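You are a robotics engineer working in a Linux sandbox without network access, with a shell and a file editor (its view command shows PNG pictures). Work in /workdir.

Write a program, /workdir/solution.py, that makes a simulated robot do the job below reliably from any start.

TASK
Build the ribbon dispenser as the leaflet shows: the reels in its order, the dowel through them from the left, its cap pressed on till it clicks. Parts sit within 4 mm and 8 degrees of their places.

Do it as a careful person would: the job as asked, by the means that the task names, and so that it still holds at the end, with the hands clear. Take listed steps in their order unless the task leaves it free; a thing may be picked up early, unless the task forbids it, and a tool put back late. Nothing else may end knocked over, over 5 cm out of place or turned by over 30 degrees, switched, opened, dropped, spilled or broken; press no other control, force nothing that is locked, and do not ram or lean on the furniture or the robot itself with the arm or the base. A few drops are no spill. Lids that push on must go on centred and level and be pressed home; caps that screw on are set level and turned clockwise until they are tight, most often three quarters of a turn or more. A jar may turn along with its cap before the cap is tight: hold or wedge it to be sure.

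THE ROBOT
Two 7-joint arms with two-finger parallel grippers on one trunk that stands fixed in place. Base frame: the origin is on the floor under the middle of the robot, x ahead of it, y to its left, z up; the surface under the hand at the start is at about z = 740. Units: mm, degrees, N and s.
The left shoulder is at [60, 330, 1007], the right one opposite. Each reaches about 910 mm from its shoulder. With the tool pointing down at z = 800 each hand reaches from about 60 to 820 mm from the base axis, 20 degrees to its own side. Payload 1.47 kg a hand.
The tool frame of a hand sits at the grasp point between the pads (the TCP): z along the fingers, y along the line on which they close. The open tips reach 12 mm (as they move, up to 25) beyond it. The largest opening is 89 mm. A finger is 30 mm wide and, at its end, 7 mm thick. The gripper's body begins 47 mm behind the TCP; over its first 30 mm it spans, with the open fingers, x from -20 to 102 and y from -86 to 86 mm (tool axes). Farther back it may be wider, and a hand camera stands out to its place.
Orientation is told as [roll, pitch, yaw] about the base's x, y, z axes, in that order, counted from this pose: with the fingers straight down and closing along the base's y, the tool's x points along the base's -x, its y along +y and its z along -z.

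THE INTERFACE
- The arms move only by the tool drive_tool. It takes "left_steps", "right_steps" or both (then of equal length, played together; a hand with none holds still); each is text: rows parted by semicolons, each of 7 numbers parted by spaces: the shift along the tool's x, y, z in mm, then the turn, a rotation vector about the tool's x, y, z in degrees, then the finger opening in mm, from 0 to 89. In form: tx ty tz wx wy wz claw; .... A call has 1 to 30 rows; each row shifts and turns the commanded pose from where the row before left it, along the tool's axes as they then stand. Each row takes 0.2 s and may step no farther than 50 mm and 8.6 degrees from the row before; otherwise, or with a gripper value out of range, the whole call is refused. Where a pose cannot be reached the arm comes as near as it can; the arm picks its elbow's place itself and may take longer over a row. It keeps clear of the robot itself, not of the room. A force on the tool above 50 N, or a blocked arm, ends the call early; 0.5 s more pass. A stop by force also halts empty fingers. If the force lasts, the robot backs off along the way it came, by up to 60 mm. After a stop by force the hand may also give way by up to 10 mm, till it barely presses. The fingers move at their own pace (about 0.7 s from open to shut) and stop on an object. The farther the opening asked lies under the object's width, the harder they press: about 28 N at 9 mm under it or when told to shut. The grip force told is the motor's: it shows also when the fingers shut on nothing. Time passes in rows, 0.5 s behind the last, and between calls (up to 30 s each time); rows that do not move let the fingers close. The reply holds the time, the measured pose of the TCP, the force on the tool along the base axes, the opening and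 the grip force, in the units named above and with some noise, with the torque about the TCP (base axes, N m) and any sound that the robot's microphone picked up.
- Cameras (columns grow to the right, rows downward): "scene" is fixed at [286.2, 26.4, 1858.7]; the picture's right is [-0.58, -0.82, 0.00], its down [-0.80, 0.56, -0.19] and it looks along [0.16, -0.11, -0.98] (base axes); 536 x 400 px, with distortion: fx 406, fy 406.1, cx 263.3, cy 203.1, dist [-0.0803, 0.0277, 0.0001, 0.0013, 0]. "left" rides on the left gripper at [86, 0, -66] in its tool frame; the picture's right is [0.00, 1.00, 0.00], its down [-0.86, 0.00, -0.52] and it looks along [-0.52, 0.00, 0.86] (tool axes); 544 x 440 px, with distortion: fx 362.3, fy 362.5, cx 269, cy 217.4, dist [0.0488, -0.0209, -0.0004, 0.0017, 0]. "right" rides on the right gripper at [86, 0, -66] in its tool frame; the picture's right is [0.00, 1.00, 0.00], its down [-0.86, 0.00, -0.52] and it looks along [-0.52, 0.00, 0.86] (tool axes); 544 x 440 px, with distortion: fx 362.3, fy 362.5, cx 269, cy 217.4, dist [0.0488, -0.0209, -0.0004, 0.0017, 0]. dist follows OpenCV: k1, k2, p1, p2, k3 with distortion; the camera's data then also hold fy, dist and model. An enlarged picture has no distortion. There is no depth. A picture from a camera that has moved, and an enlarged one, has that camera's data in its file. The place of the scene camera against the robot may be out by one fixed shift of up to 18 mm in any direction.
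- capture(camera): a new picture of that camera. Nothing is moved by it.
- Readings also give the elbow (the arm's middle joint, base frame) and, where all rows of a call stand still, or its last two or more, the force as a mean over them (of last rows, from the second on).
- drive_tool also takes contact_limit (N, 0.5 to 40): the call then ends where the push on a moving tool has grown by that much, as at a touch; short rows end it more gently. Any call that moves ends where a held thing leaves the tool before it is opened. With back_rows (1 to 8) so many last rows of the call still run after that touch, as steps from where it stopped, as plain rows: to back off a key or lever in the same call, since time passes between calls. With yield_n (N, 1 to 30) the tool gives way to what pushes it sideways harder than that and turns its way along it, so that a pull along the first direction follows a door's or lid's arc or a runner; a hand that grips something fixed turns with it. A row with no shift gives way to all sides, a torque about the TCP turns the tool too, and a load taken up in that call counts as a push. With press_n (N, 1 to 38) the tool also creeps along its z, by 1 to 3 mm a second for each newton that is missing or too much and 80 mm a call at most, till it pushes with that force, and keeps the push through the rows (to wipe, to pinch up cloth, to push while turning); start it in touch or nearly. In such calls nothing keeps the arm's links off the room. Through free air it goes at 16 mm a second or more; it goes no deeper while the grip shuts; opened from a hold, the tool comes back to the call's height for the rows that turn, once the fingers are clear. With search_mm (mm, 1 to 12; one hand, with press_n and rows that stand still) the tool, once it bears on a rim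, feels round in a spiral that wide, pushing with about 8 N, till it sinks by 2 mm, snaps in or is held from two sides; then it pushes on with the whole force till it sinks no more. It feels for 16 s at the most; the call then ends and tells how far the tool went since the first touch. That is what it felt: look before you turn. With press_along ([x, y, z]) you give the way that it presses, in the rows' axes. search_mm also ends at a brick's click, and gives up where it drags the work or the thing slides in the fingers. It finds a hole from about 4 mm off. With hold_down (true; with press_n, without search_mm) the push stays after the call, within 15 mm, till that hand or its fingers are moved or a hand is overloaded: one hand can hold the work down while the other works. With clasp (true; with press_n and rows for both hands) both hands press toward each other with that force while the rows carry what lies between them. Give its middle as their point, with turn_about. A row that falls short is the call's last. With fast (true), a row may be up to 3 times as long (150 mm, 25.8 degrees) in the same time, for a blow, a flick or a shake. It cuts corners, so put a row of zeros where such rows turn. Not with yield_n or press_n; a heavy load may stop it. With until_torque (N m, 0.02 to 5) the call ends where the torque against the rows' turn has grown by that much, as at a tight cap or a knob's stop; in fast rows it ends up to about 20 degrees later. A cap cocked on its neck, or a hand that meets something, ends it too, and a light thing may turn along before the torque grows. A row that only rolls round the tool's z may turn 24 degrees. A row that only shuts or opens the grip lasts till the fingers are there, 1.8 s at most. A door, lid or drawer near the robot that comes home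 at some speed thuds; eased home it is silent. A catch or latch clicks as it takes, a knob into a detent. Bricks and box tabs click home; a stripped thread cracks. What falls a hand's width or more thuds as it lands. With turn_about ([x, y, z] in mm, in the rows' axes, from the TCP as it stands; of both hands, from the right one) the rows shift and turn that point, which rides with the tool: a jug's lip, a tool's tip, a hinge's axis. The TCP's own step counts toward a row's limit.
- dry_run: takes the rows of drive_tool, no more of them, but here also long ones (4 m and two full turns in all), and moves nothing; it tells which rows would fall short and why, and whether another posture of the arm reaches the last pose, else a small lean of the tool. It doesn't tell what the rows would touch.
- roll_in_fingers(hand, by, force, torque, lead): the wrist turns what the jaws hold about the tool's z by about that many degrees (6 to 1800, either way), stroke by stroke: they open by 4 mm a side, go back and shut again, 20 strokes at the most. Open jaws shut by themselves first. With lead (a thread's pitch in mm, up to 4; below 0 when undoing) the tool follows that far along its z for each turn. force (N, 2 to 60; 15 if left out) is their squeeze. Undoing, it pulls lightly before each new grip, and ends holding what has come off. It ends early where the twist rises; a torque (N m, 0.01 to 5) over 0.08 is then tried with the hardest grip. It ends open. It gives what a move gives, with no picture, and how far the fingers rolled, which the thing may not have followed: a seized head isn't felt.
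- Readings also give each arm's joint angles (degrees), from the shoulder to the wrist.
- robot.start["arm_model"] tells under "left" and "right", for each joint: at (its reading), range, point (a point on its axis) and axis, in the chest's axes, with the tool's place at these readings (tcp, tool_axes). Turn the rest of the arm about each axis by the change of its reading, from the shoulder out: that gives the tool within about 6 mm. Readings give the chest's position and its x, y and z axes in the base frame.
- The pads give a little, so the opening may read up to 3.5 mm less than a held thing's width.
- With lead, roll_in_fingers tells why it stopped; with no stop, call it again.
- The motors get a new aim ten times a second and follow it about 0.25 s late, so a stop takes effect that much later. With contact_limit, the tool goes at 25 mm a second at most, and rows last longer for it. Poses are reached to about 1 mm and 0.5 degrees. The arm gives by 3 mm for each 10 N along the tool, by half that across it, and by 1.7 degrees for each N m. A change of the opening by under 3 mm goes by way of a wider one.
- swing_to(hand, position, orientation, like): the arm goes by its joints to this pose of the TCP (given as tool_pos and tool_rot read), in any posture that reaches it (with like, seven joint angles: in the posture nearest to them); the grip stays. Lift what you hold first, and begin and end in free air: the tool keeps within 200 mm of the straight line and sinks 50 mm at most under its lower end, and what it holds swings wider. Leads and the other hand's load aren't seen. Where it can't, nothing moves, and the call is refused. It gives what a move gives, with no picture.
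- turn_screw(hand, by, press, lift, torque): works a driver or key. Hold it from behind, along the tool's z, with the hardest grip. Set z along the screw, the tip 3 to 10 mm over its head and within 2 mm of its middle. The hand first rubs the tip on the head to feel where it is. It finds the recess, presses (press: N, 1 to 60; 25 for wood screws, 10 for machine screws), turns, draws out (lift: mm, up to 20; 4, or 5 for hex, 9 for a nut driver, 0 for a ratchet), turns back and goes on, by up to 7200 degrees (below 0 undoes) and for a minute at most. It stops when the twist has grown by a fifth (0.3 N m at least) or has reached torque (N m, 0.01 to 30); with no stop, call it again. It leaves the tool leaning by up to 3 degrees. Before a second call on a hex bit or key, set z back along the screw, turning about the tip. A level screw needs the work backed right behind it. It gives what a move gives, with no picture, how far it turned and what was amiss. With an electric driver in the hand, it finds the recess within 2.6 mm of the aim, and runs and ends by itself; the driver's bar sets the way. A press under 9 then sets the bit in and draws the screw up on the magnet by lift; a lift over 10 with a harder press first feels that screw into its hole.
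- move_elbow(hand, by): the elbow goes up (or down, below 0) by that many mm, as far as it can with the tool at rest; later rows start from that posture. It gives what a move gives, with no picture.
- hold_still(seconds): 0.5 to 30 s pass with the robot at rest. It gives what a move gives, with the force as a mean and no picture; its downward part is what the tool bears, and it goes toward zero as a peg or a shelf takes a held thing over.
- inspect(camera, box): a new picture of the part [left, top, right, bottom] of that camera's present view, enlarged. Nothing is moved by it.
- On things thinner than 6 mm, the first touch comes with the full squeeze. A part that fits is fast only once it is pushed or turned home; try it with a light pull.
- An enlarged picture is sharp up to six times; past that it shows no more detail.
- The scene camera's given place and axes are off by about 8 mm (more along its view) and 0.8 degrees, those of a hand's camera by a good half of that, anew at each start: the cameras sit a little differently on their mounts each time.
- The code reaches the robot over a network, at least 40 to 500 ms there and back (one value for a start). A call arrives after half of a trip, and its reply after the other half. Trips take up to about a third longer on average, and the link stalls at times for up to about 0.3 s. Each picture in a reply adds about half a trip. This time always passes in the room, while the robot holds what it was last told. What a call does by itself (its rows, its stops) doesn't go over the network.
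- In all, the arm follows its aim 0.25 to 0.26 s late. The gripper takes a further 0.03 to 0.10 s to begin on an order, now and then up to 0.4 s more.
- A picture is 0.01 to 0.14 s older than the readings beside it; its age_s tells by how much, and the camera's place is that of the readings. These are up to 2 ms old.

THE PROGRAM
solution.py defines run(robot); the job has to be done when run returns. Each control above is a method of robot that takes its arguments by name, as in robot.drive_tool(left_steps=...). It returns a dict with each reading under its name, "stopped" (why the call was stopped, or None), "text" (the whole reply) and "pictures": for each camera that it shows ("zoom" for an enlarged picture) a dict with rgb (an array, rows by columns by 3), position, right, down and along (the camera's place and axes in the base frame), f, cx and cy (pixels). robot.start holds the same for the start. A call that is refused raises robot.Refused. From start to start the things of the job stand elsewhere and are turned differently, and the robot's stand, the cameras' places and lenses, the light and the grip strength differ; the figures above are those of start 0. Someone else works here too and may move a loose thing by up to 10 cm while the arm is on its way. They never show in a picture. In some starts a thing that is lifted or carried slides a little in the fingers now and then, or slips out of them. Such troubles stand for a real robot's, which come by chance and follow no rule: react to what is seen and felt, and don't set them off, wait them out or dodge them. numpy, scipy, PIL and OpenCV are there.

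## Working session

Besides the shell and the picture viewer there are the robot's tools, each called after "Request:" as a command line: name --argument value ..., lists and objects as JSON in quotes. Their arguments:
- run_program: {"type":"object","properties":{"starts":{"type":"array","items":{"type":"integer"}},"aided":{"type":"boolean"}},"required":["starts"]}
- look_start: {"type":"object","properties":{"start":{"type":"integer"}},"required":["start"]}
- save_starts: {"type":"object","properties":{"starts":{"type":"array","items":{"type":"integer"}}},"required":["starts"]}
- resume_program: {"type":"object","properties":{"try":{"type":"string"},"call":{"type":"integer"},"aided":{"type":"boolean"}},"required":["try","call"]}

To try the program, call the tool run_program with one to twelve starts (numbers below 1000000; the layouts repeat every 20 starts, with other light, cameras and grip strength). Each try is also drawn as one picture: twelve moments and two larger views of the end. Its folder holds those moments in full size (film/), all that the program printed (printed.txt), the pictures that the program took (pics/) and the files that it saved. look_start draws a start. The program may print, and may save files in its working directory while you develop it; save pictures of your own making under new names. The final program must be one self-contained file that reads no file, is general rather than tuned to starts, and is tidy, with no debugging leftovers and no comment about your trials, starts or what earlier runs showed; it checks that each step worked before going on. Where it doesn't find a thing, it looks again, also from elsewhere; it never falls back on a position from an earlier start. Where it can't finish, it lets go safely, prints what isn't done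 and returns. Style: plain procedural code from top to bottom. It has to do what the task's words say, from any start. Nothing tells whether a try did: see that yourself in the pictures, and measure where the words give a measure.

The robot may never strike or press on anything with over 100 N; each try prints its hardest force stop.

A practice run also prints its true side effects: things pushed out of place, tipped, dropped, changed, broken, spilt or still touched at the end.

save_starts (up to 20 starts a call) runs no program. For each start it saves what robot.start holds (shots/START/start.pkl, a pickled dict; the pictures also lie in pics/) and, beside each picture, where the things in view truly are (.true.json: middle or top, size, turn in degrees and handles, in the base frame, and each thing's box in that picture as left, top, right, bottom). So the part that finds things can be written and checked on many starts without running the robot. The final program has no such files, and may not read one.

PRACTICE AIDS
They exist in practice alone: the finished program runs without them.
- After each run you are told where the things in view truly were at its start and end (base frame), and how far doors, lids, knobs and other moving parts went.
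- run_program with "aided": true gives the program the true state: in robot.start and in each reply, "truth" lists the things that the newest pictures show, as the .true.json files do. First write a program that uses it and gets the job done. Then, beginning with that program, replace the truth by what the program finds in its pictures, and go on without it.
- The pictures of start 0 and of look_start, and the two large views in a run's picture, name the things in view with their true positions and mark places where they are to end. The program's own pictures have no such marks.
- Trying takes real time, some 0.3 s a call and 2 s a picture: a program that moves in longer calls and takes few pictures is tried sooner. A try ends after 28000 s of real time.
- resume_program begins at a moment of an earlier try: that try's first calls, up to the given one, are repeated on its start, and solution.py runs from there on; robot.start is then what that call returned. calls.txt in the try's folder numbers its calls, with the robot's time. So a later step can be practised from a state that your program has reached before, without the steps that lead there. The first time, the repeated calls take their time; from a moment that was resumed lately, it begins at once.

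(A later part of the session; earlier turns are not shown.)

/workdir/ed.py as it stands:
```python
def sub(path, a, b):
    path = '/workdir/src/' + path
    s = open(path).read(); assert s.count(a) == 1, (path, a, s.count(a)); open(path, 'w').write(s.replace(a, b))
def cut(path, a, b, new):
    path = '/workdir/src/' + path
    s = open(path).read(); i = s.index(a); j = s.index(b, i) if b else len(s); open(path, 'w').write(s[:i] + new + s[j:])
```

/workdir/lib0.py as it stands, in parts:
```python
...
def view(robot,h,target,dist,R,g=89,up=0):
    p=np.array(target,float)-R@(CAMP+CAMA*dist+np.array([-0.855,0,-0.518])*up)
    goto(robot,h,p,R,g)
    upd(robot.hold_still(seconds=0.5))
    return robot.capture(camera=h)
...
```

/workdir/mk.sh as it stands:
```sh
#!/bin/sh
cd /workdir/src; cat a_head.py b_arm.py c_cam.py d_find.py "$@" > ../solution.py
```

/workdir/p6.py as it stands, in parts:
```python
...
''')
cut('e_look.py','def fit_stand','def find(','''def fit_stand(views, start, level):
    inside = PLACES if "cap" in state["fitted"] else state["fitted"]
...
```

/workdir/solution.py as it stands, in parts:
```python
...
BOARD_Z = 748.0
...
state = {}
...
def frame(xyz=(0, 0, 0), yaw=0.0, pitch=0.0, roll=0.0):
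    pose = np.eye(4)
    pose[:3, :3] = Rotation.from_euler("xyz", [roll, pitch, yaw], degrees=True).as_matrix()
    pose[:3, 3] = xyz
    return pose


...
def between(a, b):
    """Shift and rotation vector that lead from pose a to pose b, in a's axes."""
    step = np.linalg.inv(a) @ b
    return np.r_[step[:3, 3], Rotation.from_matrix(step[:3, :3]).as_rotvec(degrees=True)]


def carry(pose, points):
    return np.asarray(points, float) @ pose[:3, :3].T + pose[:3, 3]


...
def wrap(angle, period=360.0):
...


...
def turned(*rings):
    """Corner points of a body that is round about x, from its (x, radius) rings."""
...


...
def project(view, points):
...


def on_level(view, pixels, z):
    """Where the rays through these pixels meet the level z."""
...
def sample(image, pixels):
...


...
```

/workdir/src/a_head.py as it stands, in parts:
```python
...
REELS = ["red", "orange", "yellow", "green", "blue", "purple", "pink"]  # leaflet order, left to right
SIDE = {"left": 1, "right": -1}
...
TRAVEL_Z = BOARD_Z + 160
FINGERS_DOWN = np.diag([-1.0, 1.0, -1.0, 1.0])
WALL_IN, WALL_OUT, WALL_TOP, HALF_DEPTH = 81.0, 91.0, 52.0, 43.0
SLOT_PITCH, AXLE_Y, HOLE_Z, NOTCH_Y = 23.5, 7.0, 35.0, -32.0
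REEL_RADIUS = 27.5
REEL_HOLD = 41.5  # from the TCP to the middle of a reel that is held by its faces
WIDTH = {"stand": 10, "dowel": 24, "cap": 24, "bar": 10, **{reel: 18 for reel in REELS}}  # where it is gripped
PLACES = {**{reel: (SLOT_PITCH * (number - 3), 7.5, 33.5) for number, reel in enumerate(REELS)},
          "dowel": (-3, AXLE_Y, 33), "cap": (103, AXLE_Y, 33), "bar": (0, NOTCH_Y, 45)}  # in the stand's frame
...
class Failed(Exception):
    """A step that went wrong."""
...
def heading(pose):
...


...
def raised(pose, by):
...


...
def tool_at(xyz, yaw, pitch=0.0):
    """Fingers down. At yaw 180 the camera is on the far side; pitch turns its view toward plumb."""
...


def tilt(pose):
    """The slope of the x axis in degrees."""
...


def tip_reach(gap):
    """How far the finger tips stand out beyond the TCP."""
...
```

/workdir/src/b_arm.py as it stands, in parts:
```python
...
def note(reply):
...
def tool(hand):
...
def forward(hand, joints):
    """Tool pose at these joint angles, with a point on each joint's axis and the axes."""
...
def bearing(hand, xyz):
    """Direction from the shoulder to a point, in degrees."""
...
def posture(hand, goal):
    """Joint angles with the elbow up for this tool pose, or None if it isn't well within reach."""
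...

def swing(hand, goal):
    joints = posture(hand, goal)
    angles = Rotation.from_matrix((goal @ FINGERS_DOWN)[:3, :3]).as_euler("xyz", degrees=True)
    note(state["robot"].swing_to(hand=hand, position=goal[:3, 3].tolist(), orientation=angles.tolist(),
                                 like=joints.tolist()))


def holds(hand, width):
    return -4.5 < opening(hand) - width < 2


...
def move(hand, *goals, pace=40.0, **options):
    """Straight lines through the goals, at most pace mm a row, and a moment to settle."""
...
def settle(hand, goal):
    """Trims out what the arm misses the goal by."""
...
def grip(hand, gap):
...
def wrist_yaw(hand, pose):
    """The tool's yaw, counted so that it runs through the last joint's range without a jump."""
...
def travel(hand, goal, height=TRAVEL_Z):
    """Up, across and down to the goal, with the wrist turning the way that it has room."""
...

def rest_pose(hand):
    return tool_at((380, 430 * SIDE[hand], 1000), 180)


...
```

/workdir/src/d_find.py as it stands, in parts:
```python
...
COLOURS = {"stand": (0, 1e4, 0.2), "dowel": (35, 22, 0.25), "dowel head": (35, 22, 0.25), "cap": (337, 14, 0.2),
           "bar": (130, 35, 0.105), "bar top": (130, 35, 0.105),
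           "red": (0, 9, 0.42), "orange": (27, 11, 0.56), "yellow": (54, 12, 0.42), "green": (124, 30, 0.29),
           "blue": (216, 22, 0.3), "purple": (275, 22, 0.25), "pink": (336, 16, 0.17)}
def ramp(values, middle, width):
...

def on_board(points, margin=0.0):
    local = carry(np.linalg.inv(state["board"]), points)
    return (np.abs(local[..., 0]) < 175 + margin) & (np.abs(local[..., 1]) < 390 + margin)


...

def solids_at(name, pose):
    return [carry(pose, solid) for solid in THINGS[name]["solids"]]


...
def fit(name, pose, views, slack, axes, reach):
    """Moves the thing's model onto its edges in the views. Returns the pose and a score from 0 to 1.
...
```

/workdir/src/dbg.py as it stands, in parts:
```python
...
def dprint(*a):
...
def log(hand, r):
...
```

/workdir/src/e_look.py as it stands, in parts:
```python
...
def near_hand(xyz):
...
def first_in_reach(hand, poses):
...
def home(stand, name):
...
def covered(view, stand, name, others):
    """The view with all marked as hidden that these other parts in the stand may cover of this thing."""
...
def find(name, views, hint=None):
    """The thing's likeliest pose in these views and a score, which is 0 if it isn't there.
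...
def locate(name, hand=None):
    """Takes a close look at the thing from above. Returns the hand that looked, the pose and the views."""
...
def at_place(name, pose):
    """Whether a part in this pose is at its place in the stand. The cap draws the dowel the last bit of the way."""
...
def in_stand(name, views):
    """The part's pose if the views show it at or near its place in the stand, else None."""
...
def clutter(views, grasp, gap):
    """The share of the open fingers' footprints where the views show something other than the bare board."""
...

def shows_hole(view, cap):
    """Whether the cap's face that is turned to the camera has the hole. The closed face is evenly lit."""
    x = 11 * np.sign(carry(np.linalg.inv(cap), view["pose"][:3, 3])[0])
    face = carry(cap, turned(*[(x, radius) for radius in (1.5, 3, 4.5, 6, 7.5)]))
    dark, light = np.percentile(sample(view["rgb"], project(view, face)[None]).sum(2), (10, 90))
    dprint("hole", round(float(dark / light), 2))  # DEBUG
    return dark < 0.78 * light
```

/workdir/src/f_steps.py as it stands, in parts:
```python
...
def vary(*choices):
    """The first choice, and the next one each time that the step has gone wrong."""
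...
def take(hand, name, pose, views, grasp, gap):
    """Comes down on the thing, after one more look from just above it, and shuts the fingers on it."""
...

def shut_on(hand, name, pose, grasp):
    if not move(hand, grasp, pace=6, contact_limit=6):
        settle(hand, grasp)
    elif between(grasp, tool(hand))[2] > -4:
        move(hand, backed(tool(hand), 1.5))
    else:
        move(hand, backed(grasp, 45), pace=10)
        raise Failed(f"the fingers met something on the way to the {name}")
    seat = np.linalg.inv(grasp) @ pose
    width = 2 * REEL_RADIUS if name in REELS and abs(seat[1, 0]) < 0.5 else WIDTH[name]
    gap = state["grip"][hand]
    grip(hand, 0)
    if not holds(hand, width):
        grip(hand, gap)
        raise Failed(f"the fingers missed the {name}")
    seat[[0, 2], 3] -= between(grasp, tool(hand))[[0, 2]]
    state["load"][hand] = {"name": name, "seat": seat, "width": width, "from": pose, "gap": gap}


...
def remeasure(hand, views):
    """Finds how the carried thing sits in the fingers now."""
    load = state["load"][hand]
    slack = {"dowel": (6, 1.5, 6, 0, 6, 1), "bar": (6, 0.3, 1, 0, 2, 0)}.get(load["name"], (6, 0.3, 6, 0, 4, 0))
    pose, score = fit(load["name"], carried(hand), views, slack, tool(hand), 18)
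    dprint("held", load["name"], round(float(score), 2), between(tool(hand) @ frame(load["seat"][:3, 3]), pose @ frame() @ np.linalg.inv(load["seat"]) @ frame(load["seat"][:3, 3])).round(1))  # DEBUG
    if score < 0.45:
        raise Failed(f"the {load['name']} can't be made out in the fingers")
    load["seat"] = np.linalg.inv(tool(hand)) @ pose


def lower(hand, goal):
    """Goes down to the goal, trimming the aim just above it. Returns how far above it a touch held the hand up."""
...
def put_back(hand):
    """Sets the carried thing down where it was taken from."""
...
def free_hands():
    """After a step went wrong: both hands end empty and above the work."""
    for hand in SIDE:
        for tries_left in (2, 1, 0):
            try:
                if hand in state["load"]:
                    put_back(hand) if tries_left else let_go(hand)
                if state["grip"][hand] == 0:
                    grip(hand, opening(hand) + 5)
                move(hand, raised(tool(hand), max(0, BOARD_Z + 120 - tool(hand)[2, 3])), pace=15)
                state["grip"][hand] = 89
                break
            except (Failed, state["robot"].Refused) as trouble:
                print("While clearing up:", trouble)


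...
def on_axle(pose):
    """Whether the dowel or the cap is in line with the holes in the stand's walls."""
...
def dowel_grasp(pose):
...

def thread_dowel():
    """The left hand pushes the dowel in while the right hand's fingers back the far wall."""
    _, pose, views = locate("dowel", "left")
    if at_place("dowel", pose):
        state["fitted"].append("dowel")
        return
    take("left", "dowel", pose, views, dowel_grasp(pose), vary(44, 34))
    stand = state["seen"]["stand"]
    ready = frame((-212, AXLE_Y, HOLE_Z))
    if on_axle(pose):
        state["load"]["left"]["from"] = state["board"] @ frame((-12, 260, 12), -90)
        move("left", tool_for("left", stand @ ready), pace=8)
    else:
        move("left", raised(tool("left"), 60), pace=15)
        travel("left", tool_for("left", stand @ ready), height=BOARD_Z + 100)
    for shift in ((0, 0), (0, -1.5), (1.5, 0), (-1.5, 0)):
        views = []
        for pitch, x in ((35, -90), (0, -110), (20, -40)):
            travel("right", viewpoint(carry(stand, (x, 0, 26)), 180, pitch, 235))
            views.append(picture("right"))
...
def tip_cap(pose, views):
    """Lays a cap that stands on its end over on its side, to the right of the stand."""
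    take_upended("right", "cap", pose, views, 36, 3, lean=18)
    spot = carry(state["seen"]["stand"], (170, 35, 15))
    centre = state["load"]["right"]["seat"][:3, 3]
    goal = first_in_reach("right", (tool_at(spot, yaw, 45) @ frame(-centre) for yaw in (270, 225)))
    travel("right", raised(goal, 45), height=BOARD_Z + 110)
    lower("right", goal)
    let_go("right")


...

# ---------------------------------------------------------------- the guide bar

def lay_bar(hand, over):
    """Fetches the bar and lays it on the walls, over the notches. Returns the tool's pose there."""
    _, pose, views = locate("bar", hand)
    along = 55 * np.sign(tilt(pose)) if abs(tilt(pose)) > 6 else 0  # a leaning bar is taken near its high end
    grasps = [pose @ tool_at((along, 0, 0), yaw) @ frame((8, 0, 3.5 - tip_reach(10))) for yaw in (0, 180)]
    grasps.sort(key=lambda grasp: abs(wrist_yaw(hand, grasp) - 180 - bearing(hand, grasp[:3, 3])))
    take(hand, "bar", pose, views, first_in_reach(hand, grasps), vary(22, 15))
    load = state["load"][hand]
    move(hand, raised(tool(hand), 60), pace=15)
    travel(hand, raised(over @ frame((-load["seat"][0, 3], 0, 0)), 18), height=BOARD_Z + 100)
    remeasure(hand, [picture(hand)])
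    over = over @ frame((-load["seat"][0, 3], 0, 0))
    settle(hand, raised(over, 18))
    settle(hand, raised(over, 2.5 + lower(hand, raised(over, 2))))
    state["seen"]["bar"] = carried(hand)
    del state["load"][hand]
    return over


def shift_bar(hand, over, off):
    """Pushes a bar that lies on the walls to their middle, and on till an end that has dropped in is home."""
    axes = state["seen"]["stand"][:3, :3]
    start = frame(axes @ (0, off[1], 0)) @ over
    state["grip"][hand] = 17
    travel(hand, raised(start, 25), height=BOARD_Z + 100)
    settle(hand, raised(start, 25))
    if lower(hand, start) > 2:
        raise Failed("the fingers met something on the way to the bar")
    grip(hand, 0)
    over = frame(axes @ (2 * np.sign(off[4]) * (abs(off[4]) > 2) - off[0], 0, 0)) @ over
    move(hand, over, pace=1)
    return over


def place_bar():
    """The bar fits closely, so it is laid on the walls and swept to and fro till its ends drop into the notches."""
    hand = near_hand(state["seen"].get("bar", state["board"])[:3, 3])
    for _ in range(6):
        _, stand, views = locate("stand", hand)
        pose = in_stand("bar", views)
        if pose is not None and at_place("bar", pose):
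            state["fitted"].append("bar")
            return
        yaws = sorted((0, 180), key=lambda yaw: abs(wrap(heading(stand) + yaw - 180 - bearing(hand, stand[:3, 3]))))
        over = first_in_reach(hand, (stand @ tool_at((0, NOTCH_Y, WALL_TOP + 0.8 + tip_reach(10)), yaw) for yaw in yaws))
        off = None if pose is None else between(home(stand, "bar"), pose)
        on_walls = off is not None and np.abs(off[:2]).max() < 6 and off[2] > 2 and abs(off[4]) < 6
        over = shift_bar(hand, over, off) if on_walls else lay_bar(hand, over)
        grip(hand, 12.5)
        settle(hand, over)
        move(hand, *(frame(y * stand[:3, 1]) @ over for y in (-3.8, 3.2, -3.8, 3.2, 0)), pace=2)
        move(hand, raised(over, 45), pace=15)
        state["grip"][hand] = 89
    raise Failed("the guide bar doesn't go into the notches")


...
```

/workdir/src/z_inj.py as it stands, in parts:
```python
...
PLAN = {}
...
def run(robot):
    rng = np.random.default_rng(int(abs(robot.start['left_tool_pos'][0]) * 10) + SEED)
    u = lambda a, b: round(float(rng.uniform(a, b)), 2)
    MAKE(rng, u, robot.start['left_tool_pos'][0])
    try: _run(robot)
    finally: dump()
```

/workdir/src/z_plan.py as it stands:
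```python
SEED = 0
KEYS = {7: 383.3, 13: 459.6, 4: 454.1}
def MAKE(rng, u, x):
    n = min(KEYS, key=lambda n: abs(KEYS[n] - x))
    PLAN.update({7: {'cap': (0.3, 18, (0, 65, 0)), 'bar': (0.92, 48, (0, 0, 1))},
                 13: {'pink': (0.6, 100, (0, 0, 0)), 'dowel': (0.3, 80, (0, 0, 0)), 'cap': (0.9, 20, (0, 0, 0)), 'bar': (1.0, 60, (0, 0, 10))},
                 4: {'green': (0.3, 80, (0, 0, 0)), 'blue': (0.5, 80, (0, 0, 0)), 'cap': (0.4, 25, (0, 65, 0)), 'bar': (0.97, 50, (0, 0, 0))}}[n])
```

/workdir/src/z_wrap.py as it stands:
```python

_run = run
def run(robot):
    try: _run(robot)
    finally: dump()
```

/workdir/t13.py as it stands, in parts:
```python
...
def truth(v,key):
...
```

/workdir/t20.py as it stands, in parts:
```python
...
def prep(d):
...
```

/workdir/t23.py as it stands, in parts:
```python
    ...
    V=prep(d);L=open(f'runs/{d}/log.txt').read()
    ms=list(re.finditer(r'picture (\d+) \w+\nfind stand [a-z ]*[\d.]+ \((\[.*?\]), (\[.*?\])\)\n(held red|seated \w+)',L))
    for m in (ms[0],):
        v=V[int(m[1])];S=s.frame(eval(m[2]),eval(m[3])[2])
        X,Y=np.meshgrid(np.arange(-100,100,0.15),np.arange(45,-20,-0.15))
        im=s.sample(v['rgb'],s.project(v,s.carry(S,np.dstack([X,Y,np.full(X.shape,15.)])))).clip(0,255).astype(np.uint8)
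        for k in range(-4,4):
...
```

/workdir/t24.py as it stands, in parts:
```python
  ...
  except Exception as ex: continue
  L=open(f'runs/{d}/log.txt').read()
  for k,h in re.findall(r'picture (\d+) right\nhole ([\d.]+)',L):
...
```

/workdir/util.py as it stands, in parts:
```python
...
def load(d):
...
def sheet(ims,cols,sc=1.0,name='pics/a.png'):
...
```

```bash
cd /workdir && python - <<'E'
from ed import *
cut('e_look.py','def shows_hole',None,'''def shows_hole(view, cap):
    """Whether the cap's face that is turned to the camera has the hole. The closed face is smoothly shaded."""
    x = 11 * np.sign(between(cap, view["pose"])[0])
    face = turned(*[(x, radius) for radius in (1.5, 3, 4.5, 6, 7.5)])
    light = np.log(sample(view["rgb"], project(view, carry(cap, face))[None])[0].sum(1) + 5)
    uneven = np.std(light - face @ np.linalg.lstsq(face, light, rcond=None)[0])
    dprint("hole", round(float(uneven), 3))  # DEBUG
    return uneven > 0.15
''')
cut('d_find.py','def on_board','def solids_at','''def board_pixels(view):
    rows, columns = view["hidden"].shape
    points = on_level(view, np.dstack(np.meshgrid(range(columns), range(rows))), BOARD_Z)
    return (np.abs(carry(np.linalg.inv(state["board"]), points)[..., :2]) < (167, 382)).all(2)


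def likeness(view, name):
    """How much each pixel has the thing's colour, with the board taken as neutral grey."""
    if not view["colours"]:
        board = board_pixels(view)
        smooth = cv2.GaussianBlur(view["rgb"], (0, 0), 0.8)
        pixels = smooth[board & (view["hidden"] == 0)] if board.mean() > 0.1 else smooth.reshape(-1, 3)
        tint = np.ptp(pixels, axis=1) / (pixels.max(1) + 1)
        grey = np.median(pixels[tint <= np.median(tint)], axis=0)
        for image in (smooth, smooth * (1 + 0.22 * ramp(smooth, 246, 10))):  # a clipped channel may really be brighter
            view["colours"].append(cv2.cvtColor(image / grey, cv2.COLOR_RGB2HSV))
    hue, saturation, value = np.moveaxis(view["colours"], 3, 0)
    middle, spread, least = COLOURS[name]
    like = ramp(-np.abs(wrap(hue - middle)), -spread, 0.5 * spread) * ramp(saturation, least, 0.1) * ramp(value, 0.4, 0.2)
    like = like.max(0)
    if name.startswith("bar"):  # its pale green burns out to white in strong light
        like = np.maximum(like, 0.7 * ramp(view["rgb"].min(2), 238, 10) * board_pixels(view))
    return like.astype(np.float32)


''')
E
grep -n "on_board" src/[a-f]*.py; cp solution.py /tmp/old_solution.py; ./mk.sh e_look.py dbg.py f_steps.py z_wrap.py; cat > t25.py <<'E'
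from t20 import *
import os,sys,importlib.util
sp=importlib.util.spec_from_file_location('o','/tmp/old_solution.py');o=importlib.util.module_from_spec(sp);sp.loader.exec_module(o);o.state=s.state
s.dprint=o.dprint=lambda *a:None
for d in sorted(glob.glob('runs/01[34569]_*')):
  d=os.path.basename(d)
  try: V=prep(d)
  except Exception as ex: continue
  L=open(f'runs/{d}/log.txt').read(); out=[]
  for m in re.finditer(r'picture (\d+) \w+\n(?:.*\n)?    picture (\d+) \w+\nfind stand \w+ ?\w* [\d.]+ \((\[.*?\]), (\[.*?\])\)\nseated bar',L):
    vs=[V[int(m[2])],V[int(m[1])]];st=s.frame(eval(m[3]),eval(m[4])[2]);s.state['seen']['stand']=st;s.state['fitted']=list(s.PLACES)[:-1]
    t=truth(vs[0],'guide bar');cv=[s.covered(v,st,'bar',s.state['fitted']) for v in vs]
    out.append((int(t['centre'][2]) if t else None,*[round(float(M.fit('bar top',s.home(st,'bar'),cv,(3,3,3,0,3,3),st,14)[1]),2) for M in (o,s)]))
  s.state['fitted']=[];o2=[]
  for k in range(4,13):
    t=truth(V[k],'guide bar')
    if k<8 and t is None and 0: continue
    r=[M.find('bar',[V[k]]) for M in (o,s)]
    tb=truth(V[9],'guide bar') or truth(V[8],'guide bar') or t
    f=lambda p,sc:0 if not sc else round(float(sc),2)*(1 if np.linalg.norm(p[:2,3]-(s.carry(s.state['board'],(-105,-20,0))[:2]))<20 else -1)
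    a,b=f(*r[0]),f(*r[1])
    if abs(a-b)>0.05 or b<0: o2.append((k,a,b))
  print(d,out,o2,flush=True)
E
timeout 560 python t25.py
```

```text
013_start1 [] [(6, 0, 0.59), (7, 0, 0.91), (11, 0.74, 0.95)]
013_start14 [(782, 0.99, 0.99)] []
014_start15 [(761, -0.0, 0.02), (793, 0.99, 0.99)] []
014_start18 [(761, 0.0, -0.0), (793, 0.99, 0.99)] []
014_start19 [(761, 0.0, -0.0), (793, 0.99, 0.99)] []
014_start3 [(761, 0.0, -0.01), (793, 0.99, 0.99)] []
015_start0 [] []
```

```bash
cd /workdir && cat > t24.py <<'E'
from t20 import *
s.dprint=print
V=prep('016_start1');s.state['fitted']=list(s.PLACES)[:-1];st=s.frame((376.3,-9.5,748),-90.5);s.state['seen']['stand']=st
s.in_stand('bar',[V[103],V[102]])
import pickle
st=pickle.load(open('shots/4/start.pkl','rb'));s.state.update(arms=st['arm_model'],chest=np.array(st['chest position']))
for q in ([-9,38,35,93,-30,76,-10],[-50,46,62,110,-2,43,-83]):
    p,pts,_=s.forward('right',np.array(q,float));print(p[:3,3].round(),pts[[3,5]].round().tolist())
g=s.tool_at((609,-185,780),270,45);q=s.posture('right',g);print(q.round(),s.forward('right',q)[1][[3,5]].round().tolist())
# how low / far out does the elbow get in whole runs
for d in sorted(glob.glob('runs/01[4569]_*')):
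    n=int(d.split('start')[1]);st=pickle.load(open(f'shots/{n}/start.pkl','rb'));s.state.update(arms=st['arm_model'],chest=np.array(st['chest position']))
    E=[]
    for h,t,q in re.findall(r'^    ([lr]) ([\d.]+) .* q (\[.*?\])',open(d+'/log.txt').read(),re.M):
        pts=s.forward({'l':'left','r':'right'}[h],np.array(eval(q),float))[1];E.append((float(t),*pts[3],h=='l'))
    E=np.array(E);print(d,'lowest',E[E[:,3].argmin()].round(),'rightmost',E[E[:,2].argmin()].round(),'leftmost',E[:,2].max().round())
E
python t24.py
```

```text
seated bar 0.98 [ 1.   0.7  0.4 -0.  -0.1  0.1]
[ 569. -199.  826.] [[276.0, -334.0, 1211.0], [564.0, -178.0, 1084.0]]
[ 604. -183.  852.] [[242.0, -475.0, 1193.0], [530.0, -340.0, 1044.0]]
[   1.   37.    0.  105.   58.   56. -131.] [[278.0, -327.0, 1210.0], [552.0, -324.0, 990.0]]
runs/014_start15 lowest [ 109.  258. -252. 1216.    0.] rightmost [ 210.  -45. -467. 1250.    0.] leftmost 479.0
runs/014_start18 lowest [ 4.870e+02 -1.350e+02  3.760e+02  1.227e+03  1.000e+00] rightmost [ 261.  -46. -439. 1263.    0.] leftmost 501.0
runs/014_start19 lowest [1.070e+02 3.060e+02 2.630e+02 1.161e+03 1.000e+00] rightmost [ 487.  -26. -413. 1280.    0.] leftmost 425.0
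runs/014_start3 lowest [4.830e+02 1.970e+02 1.110e+02 1.155e+03 1.000e+00] rightmost [ 447.  -27. -527. 1213.    0.] leftmost 491.0
runs/015_start0 lowest [ 744.  316. -201. 1085.    0.] rightmost [1696.   79. -474. 1267.    0.] leftmost 485.0
runs/015_start16 lowest [5.460e+02 2.470e+02 1.130e+02 1.086e+03 1.000e+00] rightmost [ 521.  -47. -476. 1243.    0.] leftmost 499.0
runs/015_start17 lowest [1.880e+02 2.470e+02 2.730e+02 1.231e+03 1.000e+00] rightmost [ 543.  -46. -425. 1269.    0.] leftmost 450.0
runs/016_start1 lowest [ 562.   -3. -621. 1005.    0.] rightmost [ 562.   -3. -621. 1005.    0.] leftmost 442.0
runs/016_start14 lowest [5.94e+02 2.22e+02 1.34e+02 1.16e+03 1.00e+00] rightmost [ 879.  -75. -475. 1229.    0.] leftmost 446.0
runs/016_start2 lowest [1.50e+02 2.42e+02 1.50e+02 1.16e+03 1.00e+00] rightmost [ 293.  -46. -477. 1243.    0.] leftmost 525.0
runs/016_start8 lowest [1.170e+02 2.900e+02 2.030e+02 1.147e+03 1.000e+00] rightmost [ 820.  -48. -452. 1256.    0.] leftmost 457.0
runs/019_start13 lowest [5.260e+02 2.810e+02 2.070e+02 1.164e+03 1.000e+00] rightmost [ 756.  -46. -453. 1256.    0.] leftmost 479.0
runs/019_start4 lowest [ 636.  278. -175. 1137.    0.] rightmost [ 671.  242. -475. 1193.    0.] leftmost 479.0
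runs/019_start7 lowest [1.570e+02 2.490e+02 2.150e+02 1.207e+03 1.000e+00] rightmost [ 436.  -44. -387. 1280.    0.] leftmost 484.0
```

```bash
cd /workdir && python - <<'E'
from util import *
import json,pickle
ims=[]
for k in (4,18,14):
    im=np.array(Image.open(f'shots/{k}/pics/000_scene.png').convert('RGB')).copy()
    c=json.load(open(f'shots/{k}/pics/000_scene.json'))
    R=np.array([c['right'],c['down'],c['along']]);P=np.array(c['position']);print(k,P)
    def pr(p):
        q=R@(np.array(p,float)-P);return (int(c['cx']+c['f']*q[0]/q[2]),int(c['cy']+c['f']*q[1]/q[2]))
    for y in (-450,-550,-650,550):
        for z,col in ((740,(255,0,0)),(0,(0,0,255))):
            cv2.line(im,pr((100,y,z)),pr((800,y,z)),col,1)
    ims.append(im)
sheet(ims,3,1.15)
E
```

```text
4 [ 368.   127.4 1853.5]
18 [ -69.3 1226.1 1153.1]
14 [ 175.4  965.2 1248.8]
```

View /workdir/pics/a.png

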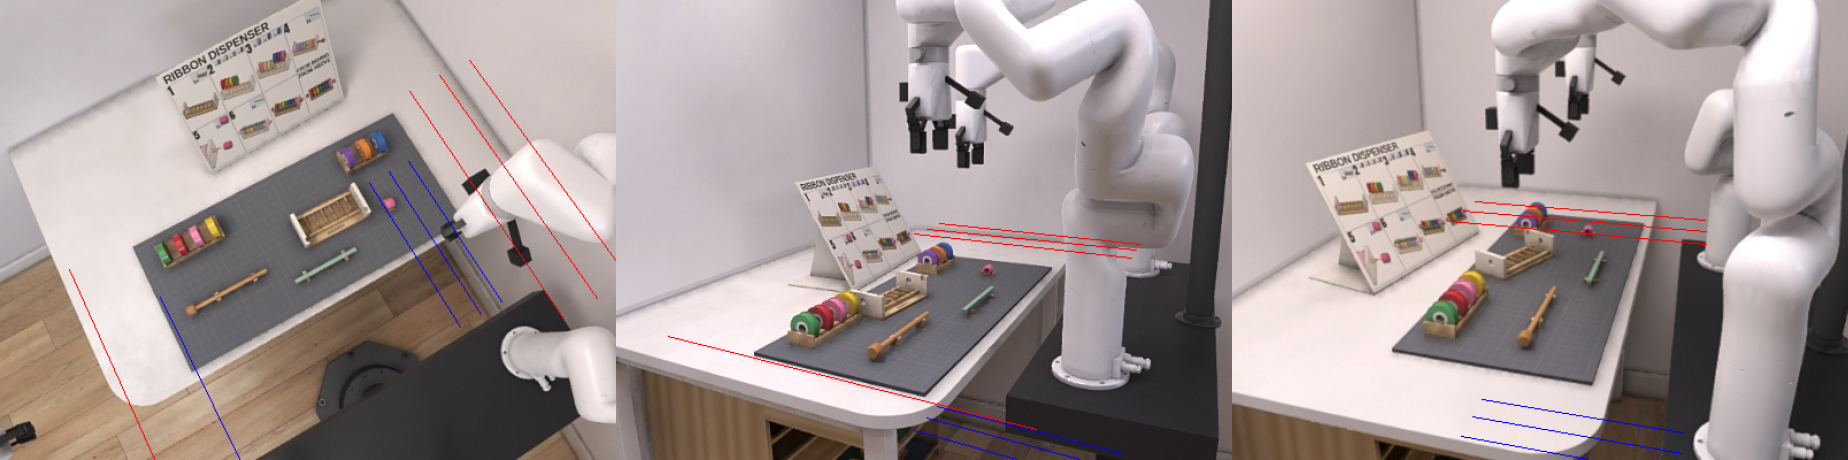

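```bash
cd /workdir && cat > t24.py <<'E'
import solution as s,pickle,glob,re,numpy as np
for d in sorted(glob.glob('runs/01[24569]_*')):
    n=int(d.split('start')[1]);st=pickle.load(open(f'shots/{n}/start.pkl','rb'));s.state.update(arms=st['arm_model'],chest=np.array(st['chest position']))
    E=[]
    for h,t,p,q in re.findall(r'^    (r) ([\d.]+) (\[.*?\]) .* q (\[.*?\])',open(d+'/log.txt').read(),re.M):
        pts=s.forward('right',np.array(eval(q),float))[1];p=np.array(eval(p));E.append((float(t),*pts[3],*p,np.linalg.norm(p-(380,-430,1000))<15))
    E=np.array(E);A=E[E[:,-1]==0];B=E[E[:,-1]==1]
    print(d[5:],'work',A[A[:,2].argmin(),:7].astype(int),'park',B[:,2].min().round() if len(B) else '', 'start',st['right_elbow'][1])
E
python t24.py
```

```text
012_start1 work [  33   18 -349 1301  351  -98  895] park -368.0 start -493.9
012_start10 work [ 517  230 -352 1249  534 -111  839] park -481.0 start -454.6
012_start11 work [ 319   77 -339 1304  509 -319  880] park -401.0 start -471.5
012_start12 work [  45  -65 -340 1276  427 -232 1055] park -394.0 start -443.7
012_start13 work [ 579   50 -365 1302  403 -377  861] park -360.0 start -172.3
012_start3 work [  51   76 -334 1304  581 -315 1055] park -440.0 start -514.7
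012_start4 work [  46   82 -329 1303  573 -219 1056] park -445.0 start -462.2
012_start6 work [ 530  253 -355 1231  589 -147  840] park -520.0 start -515.6
012_start7 work [ 618   71 -409 1293  294 -119  851] park -452.0 start -179.1
012_start9 work [ 529  139 -347 1293  451 -357  784] park -390.0 start -575.8
014_start15 work [  44  -15 -336 1294  483 -262 1055] park -467.0 start -509.0
014_start18 work [  48    3 -354 1298  431 -110 1056] park -439.0 start -324.0
014_start19 work [ 486  -26 -412 1279  349 -350  859] park -348.0 start -484.7
014_start3 work [ 602  219 -354 1256  558 -326  784] park -527.0 start -514.7
015_start0 work [1695   79 -474 1266  429 -265  859] park -438.0 start -505.0
015_start16 work [ 705  170 -391 1276  519 -325  809] park -476.0 start -232.6
015_start17 work [ 758   17 -384 1296  394 -291  867] park -425.0 start -473.6
016_start1 work [ 562   -2 -620 1005  344 -305  860] park -515.0 start -493.9
016_start14 work [ 878  -75 -475 1228  369 -417  856] park -390.0 start -215.8
016_start2 work [ 614  -65 -394 1268  413 -305  957] park -477.0 start -392.8
016_start8 work [  45   25 -340 1302  520 -241 1056] park -452.0 start -488.5
019_start13 work [ 751   41 -361 1302  380  -76  919] park -453.0 start -172.3
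019_start4 work [ 670  241 -474 1192  608 -185  858] park -461.0 start -462.2
019_start7 work [  34  -11 -369 1293  363 -186  895] park -387.0 start -179.1
```

```bash
cd /workdir && python - <<'E'
from ed import *
sub('a_head.py','''WIDTH = {"stand": 10, "dowel": 24, "cap": 24, "bar": 10, **{reel: 18 for reel in REELS}}  # where it is gripped
''','')
cut('b_arm.py','def swing(','def holds','')
cut('b_arm.py','def rest_pose',None,'''def rise(hand, height):
    if tool(hand)[2, 3] < height - 5:
        move(hand, raised(tool(hand), height - tool(hand)[2, 3]), pace=20)


def swing(hand, goal):
    """Goes by the joints, high above the work, to a posture with the elbow up and clear of the walls."""
    joints = posture(hand, goal)
    if joints is None:
        raise Failed(f"a pose is out of the {hand} arm's reach")
    rise(hand, TRAVEL_Z)
    angles = Rotation.from_matrix((goal @ FINGERS_DOWN)[:3, :3]).as_euler("xyz", degrees=True)
    note(state["robot"].swing_to(hand=hand, position=goal[:3, 3].tolist(), orientation=angles.tolist(),
                                 like=joints.tolist()))
    log(hand, state["reading"])  # DEBUG


def park(hand):
    rest = tool_at((380, 430 * SIDE[hand], 1000), 180)
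    if np.linalg.norm(between(tool(hand), rest)) > 20:
        swing(hand, rest)
''')
sub('f_steps.py','''def shut_on(hand''','''def held_width(name, seat):
    """How wide the thing is between the fingers: reels are held by faces or rim, the dowel by head or shaft."""
    if name in REELS:
        return 18 if abs(seat[1, 0]) > 0.5 else 2 * REEL_RADIUS
    return 24 if name == "cap" or name == "dowel" and abs(seat[0, 3]) > 103 else 10


def shut_on(hand''')
sub('f_steps.py','''    width = 2 * REEL_RADIUS if name in REELS and abs(seat[1, 0]) < 0.5 else WIDTH[name]
    gap = state["grip"][hand]
''','''    width, gap = held_width(name, seat), state["grip"][hand]
''')
sub('f_steps.py','''                move(hand, raised(tool(hand), max(0, BOARD_Z + 120 - tool(hand)[2, 3])), pace=15)
''','''                rise(hand, BOARD_Z + 120)
''')
sub('f_steps.py','''def thread_dowel():''','''def dowel_spot():
    """A free place on the board to lay the dowel down."""
    return state["board"] @ frame((-12, 260, 12), -90)


def clear_dowel(pose, views):
    """Takes a dowel whose head is hemmed in by the shaft, where there is most room, and lays it in the open."""
    grasps = [pose @ tool_at((x, 0, tip_reach(10) - 2), yaw) for x in range(-60, 101, 20) for yaw in (0, 180)]
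    grasps.sort(key=lambda grasp: clutter(views, grasp, 24))
    take("left", "dowel", pose, views, first_in_reach("left", grasps), vary(20, 16))
    state["load"]["left"]["from"] = dowel_spot()
    move("left", raised(tool("left"), 60), pace=15)
    put_back("left")


def thread_dowel():''')
sub('f_steps.py','''    take("left", "dowel", pose, views, dowel_grasp(pose), vary(44, 34))
''','''    if state["attempt"] and not on_axle(pose) and clutter(views, dowel_grasp(pose), 40) > vary(0.15, 0.15, 0.15, 2):
        clear_dowel(pose, views)
        return
    take("left", "dowel", pose, views, dowel_grasp(pose), vary(44, 34))
''')
sub('f_steps.py','''["from"] = state["board"] @ frame((-12, 260, 12), -90)
        move''','''["from"] = dowel_spot()
        move''')
sub('f_steps.py','''    travel("right", raised(goal, 45), height=BOARD_Z + 110)
    lower("right", goal)
''','''    swing("right", raised(goal, 130))
    move("right", raised(goal, 30))
    lower("right", goal)
''')
cut('f_steps.py','def lay_bar','    load = state["load"][hand]\n    move(hand, raised(tool(hand), 60)','''def on_walls(pose):
    """Whether the bar lies over the notches with one end, or both, still up on the walls."""
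    local = np.linalg.inv(home(state["seen"]["stand"], "bar")) @ pose
    return np.abs(local[:2, 3]).max() < 6 and local[2, 3] > 2 and abs(local[0, 0]) > np.cos(np.radians(6))


def lay_bar(hand, pose, views, over):
    """Fetches the bar and lays it on the walls, over the notches. Returns the tool's pose there."""
    along = 55 * np.sign(tilt(pose)) if abs(tilt(pose)) > 6 else vary(0, 0, 50, -50)  # the high end, if it leans
    grasps = [pose @ tool_at((along, 0, 0), yaw) @ frame((8, 0, 3.5 - tip_reach(10))) for yaw in (0, 180)]
    grasps.sort(key=lambda grasp: abs(wrist_yaw(hand, grasp) - 180 - bearing(hand, grasp[:3, 3])))
    take(hand, "bar", pose, views, first_in_reach(hand, grasps), vary(22, 15))
''')
cut('f_steps.py','def shift_bar','        grip(hand, 12.5)','''def shift_bar(hand, pose, over):
    """Pushes a bar that lies on the walls to their middle, and on till an end that has dropped in is home."""
    stand = state["seen"]["stand"]
    local = np.linalg.inv(home(stand, "bar")) @ pose
    slope = tilt(local) * np.sign(local[0, 0])
    start = frame(local[1, 3] * stand[:3, 1]) @ over
    state["grip"][hand] = 17
    travel(hand, raised(start, 25), height=BOARD_Z + 100)
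    settle(hand, raised(start, 25))
    if lower(hand, start) > 2:
        raise Failed("the fingers met something on the way to the bar")
    grip(hand, 0)
    over = frame((-2 * np.sign(slope) * (abs(slope) > 2) - local[0, 3]) * stand[:3, 0]) @ over
    move(hand, over, pace=1)
    return over


def place_bar():
    """The bar fits closely, so it is laid on the walls and swept to and fro till its ends drop into the notches."""
    hand = near_hand(state["seen"].get("bar", state["board"])[:3, 3])
    for _ in range(6):
        _, stand, views = locate("stand", hand)
        pose = in_stand("bar", views)
        if pose is None or not (at_place("bar", pose) or on_walls(pose)):
            _, pose, views = locate("bar", hand)
        if at_place("bar", pose):
            state["fitted"].append("bar")
            return
        yaws = sorted((0, 180), key=lambda yaw: abs(wrap(heading(stand) + yaw - 180 - bearing(hand, stand[:3, 3]))))
        over = first_in_reach(hand, (stand @ tool_at((0, NOTCH_Y, WALL_TOP + 0.8 + tip_reach(10)), yaw) for yaw in yaws))
        over = shift_bar(hand, pose, over) if on_walls(pose) else lay_bar(hand, pose, views, over)
''')
import pickle
k={n:pickle.load(open(f'shots/{n}/start.pkl','rb'))['left_tool_pos'][0] for n in (6,13,4)}
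print(k)
open('src/z_plan.py','w').write('''SEED = 0
KEYS = %r
BAR = []
def MAKE(rng, u, x):
    n = min(KEYS, key=lambda n: abs(KEYS[n] - x))
    PLAN.update({6: {'dowel': (0.2, 80, (0, 0, 0)), 'cap': (0.5, 25, (0, 0, 0))},
                 13: {'dowel': (0.3, 80, (0, 0, 0))},
                 4: {'cap': (0.4, 25, (0, 65, 0))}}[n])
    BAR.append({6: (3, -5, 0), 13: (-3.5, 0, 0), 4: (2, 3.5, 0)}[n])
_lay_bar = lay_bar
def lay_bar(hand, pose, views, over):
    if not BAR: return _lay_bar(hand, pose, views, over)
    dprint('INJECT lay', BAR)
    over = _lay_bar(hand, pose, views, frame(state['seen']['stand'][:3, :3] @ BAR.pop()) @ over)
    grip(hand, 16)
    raise Failed('injected')
''' % k)
E
./mk.sh e_look.py dbg.py f_steps.py z_inj.py z_plan.py; python -c "import solution"; grep -n "WIDTH\|rest_pose" solution.py
```

```text
{6: 388.4, 13: 459.6, 4: 454.1}
```

Request:
run_program --starts '[6,13,4]' --aided true

```text
start 6: the program ran to its end; ended at 1112 s after 619 calls; force stops 0; side effects: none; picture: runs/020_start6/film.png
truly, at the start (base frame, mm): ribbon stand middle [682.0, -158.0, 774.0], turned 4.0 degrees; red satin reel middle [707.0, 230.0, 781.0], turned 179.0 degrees; orange satin reel middle [705.0, -293.0, 781.0], turned 179.0 degrees; yellow satin reel middle [707.0, 140.0, 781.0], turned 179.0 degrees; green satin reel middle [707.0, 275.0, 781.0], turned 179.0 degrees; blue satin reel middle [705.0, -338.0, 781.0], turned 179.0 degrees; purple satin reel middle [706.0, -248.0, 781.0], turned 179.0 degrees; pink satin reel middle [707.0, 185.0, 781.0], turned 179.0 degrees; long dowel middle [552.0, 181.0, 765.0], turned -86.0 degrees; guide bar middle [491.0, -62.0, 761.0], turned -90.0 degrees; dowel cap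 middle [551.0, -283.0, 764.0], turned -90.0 degrees
truly, at the end (base frame, mm): ribbon stand middle [581.0, -42.0, 774.0], turned -91.0 degrees; red satin reel middle [588.0, 29.0, 782.0], turned 179.0 degrees; orange satin reel middle [590.0, 3.0, 781.0], turned 179.0 degrees; yellow satin reel middle [589.0, -20.0, 782.0], turned 179.0 degrees; green satin reel middle [589.0, -42.0, 782.0], turned 179.0 degrees; blue satin reel middle [589.0, -66.0, 782.0], turned 179.0 degrees; purple satin reel middle [588.0, -90.0, 781.0], turned 179.0 degrees; pink satin reel middle [588.0, -113.0, 782.0], turned 179.0 degrees; long dowel middle [588.0, -38.0, 781.0], turned 179.0 degrees; guide bar middle [549.0, -41.0, 793.0], turned -91.0 degrees; dowel cap middle [586.0, -144.0, 781.0], turned -1.0 degrees
Trouble: the dowel slipped out of the fingers
Trouble: the cap slipped out of the fingers
Trouble: the cap didn't click home
Trouble: injected
The dispenser is built.

start 13: the program ran to its end; ended at 1069 s after 626 calls; force stops 0; side effects: none; picture: runs/020_start13/film.png
truly, at the start (base frame, mm): ribbon stand middle [524.0, -163.0, 774.0], turned 163.0 degrees; red satin reel middle [558.0, 191.0, 781.0], turned -180.0 degrees; orange satin reel middle [558.0, -331.0, 781.0], turned -180.0 degrees; yellow satin reel middle [558.0, 101.0, 781.0], turned -180.0 degrees; green satin reel middle [558.0, 236.0, 781.0], turned -180.0 degrees; blue satin reel middle [558.0, -376.0, 781.0], turned -180.0 degrees; purple satin reel middle [558.0, -286.0, 781.0], turned -180.0 degrees; pink satin reel middle [558.0, 146.0, 781.0], turned -180.0 degrees; long dowel middle [403.0, 142.0, 765.0], turned -86.0 degrees; guide bar middle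 [343.0, -101.0, 761.0], turned -90.0 degrees; dowel cap middle [403.0, -322.0, 764.0], turned -90.0 degrees; grey project board middle [448.0, -81.0, 757.0], turned -90.0 degrees; leaflet middle [829.0, 22.0, 873.0], turned -105.0 degrees
truly, at the end (base frame, mm): ribbon stand middle [432.0, -81.0, 774.0], turned -88.0 degrees; red satin reel middle [439.0, -11.0, 781.0], turned -178.0 degrees; orange satin reel middle [440.0, -35.0, 781.0], turned -179.0 degrees; yellow satin reel middle [438.0, -58.0, 782.0], turned -179.0 degrees; green satin reel middle [440.0, -80.0, 782.0], turned -178.0 degrees; blue satin reel middle [441.0, -104.0, 782.0], turned -179.0 degrees; purple satin reel middle [441.0, -128.0, 782.0], turned -179.0 degrees; pink satin reel middle [442.0, -151.0, 782.0], turned -178.0 degrees; long dowel middle [439.0, -77.0, 781.0], turned -179.0 degrees; guide bar middle [401.0, -79.0, 782.0], turned -88.0 degrees; dowel cap middle [442.0, -183.0, 781.0], turned 2.0 degrees; grey project board middle [448.0, -81.0, 757.0], turned -90.0 degrees
Trouble: the fingers missed the stand
Trouble: the green slipped out of the fingers
Trouble: the dowel slipped out of the fingers
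Trouble: injected
Trouble: the bar can't be made out in the fingers
Trouble: the bar can't be made out in the fingers
Trouble: the bar can't be made out in the fingers
Trouble: the bar can't be made out in the fingers
Trouble: the bar can't be made out in the fingers
Not done: bar

start 4: the program ran to its end; ended at 925 s after 540 calls; force stops 0; side effects: none; picture: runs/020_start4/film.png
truly, at the start (base frame, mm): ribbon stand middle [592.0, -76.0, 774.0], turned -91.0 degrees; red satin reel middle [708.0, 284.0, 781.0], turned 179.0 degrees; orange satin reel middle [703.0, -238.0, 781.0], turned 179.0 degrees; yellow satin reel middle [707.0, 194.0, 781.0], turned 179.0 degrees; green satin reel middle [708.0, 329.0, 781.0], turned 179.0 degrees; blue satin reel middle [702.0, -283.0, 781.0], turned 179.0 degrees; purple satin reel middle [703.0, -193.0, 781.0], turned 179.0 degrees; pink satin reel middle [707.0, 239.0, 781.0], turned 179.0 degrees; long dowel middle [552.0, 236.0, 765.0], turned -86.0 degrees; guide bar middle [490.0, -6.0, 761.0], turned -91.0 degrees; dowel cap middle [548.0, -227.0, 764.0], turned -91.0 degrees
truly, at the end (base frame, mm): ribbon stand middle [581.0, 6.0, 774.0], turned -90.0 degrees; red satin reel middle [589.0, 76.0, 781.0], turned -180.0 degrees; orange satin reel middle [589.0, 52.0, 781.0], turned -179.0 degrees; yellow satin reel middle [590.0, 29.0, 782.0], turned -180.0 degrees; green satin reel middle [589.0, 6.0, 781.0], turned -180.0 degrees; blue satin reel middle [590.0, -18.0, 781.0], turned -180.0 degrees; purple satin reel middle [589.0, -40.0, 782.0], turned -180.0 degrees; pink satin reel middle [588.0, -65.0, 782.0], turned 180.0 degrees; long dowel middle [588.0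, 10.0, 781.0], turned -180.0 degrees; guide bar middle [549.0, 6.0, 793.0], turned -90.0 degrees; dowel cap middle [589.0, -96.0, 781.0], turned 0.0 degrees
Trouble: the right arm was stopped: stopped in row 2 (right hand): the arm was blocked (forearm on something outside); the commanded pose is now the measured one
Trouble: the cap slipped out of the fingers
Trouble: the cap is no longer where it was seen
Trouble: the cap slipped out of the fingers
Trouble: the cap is no longer where it was seen
Trouble: injected
The dispenser is built.
```

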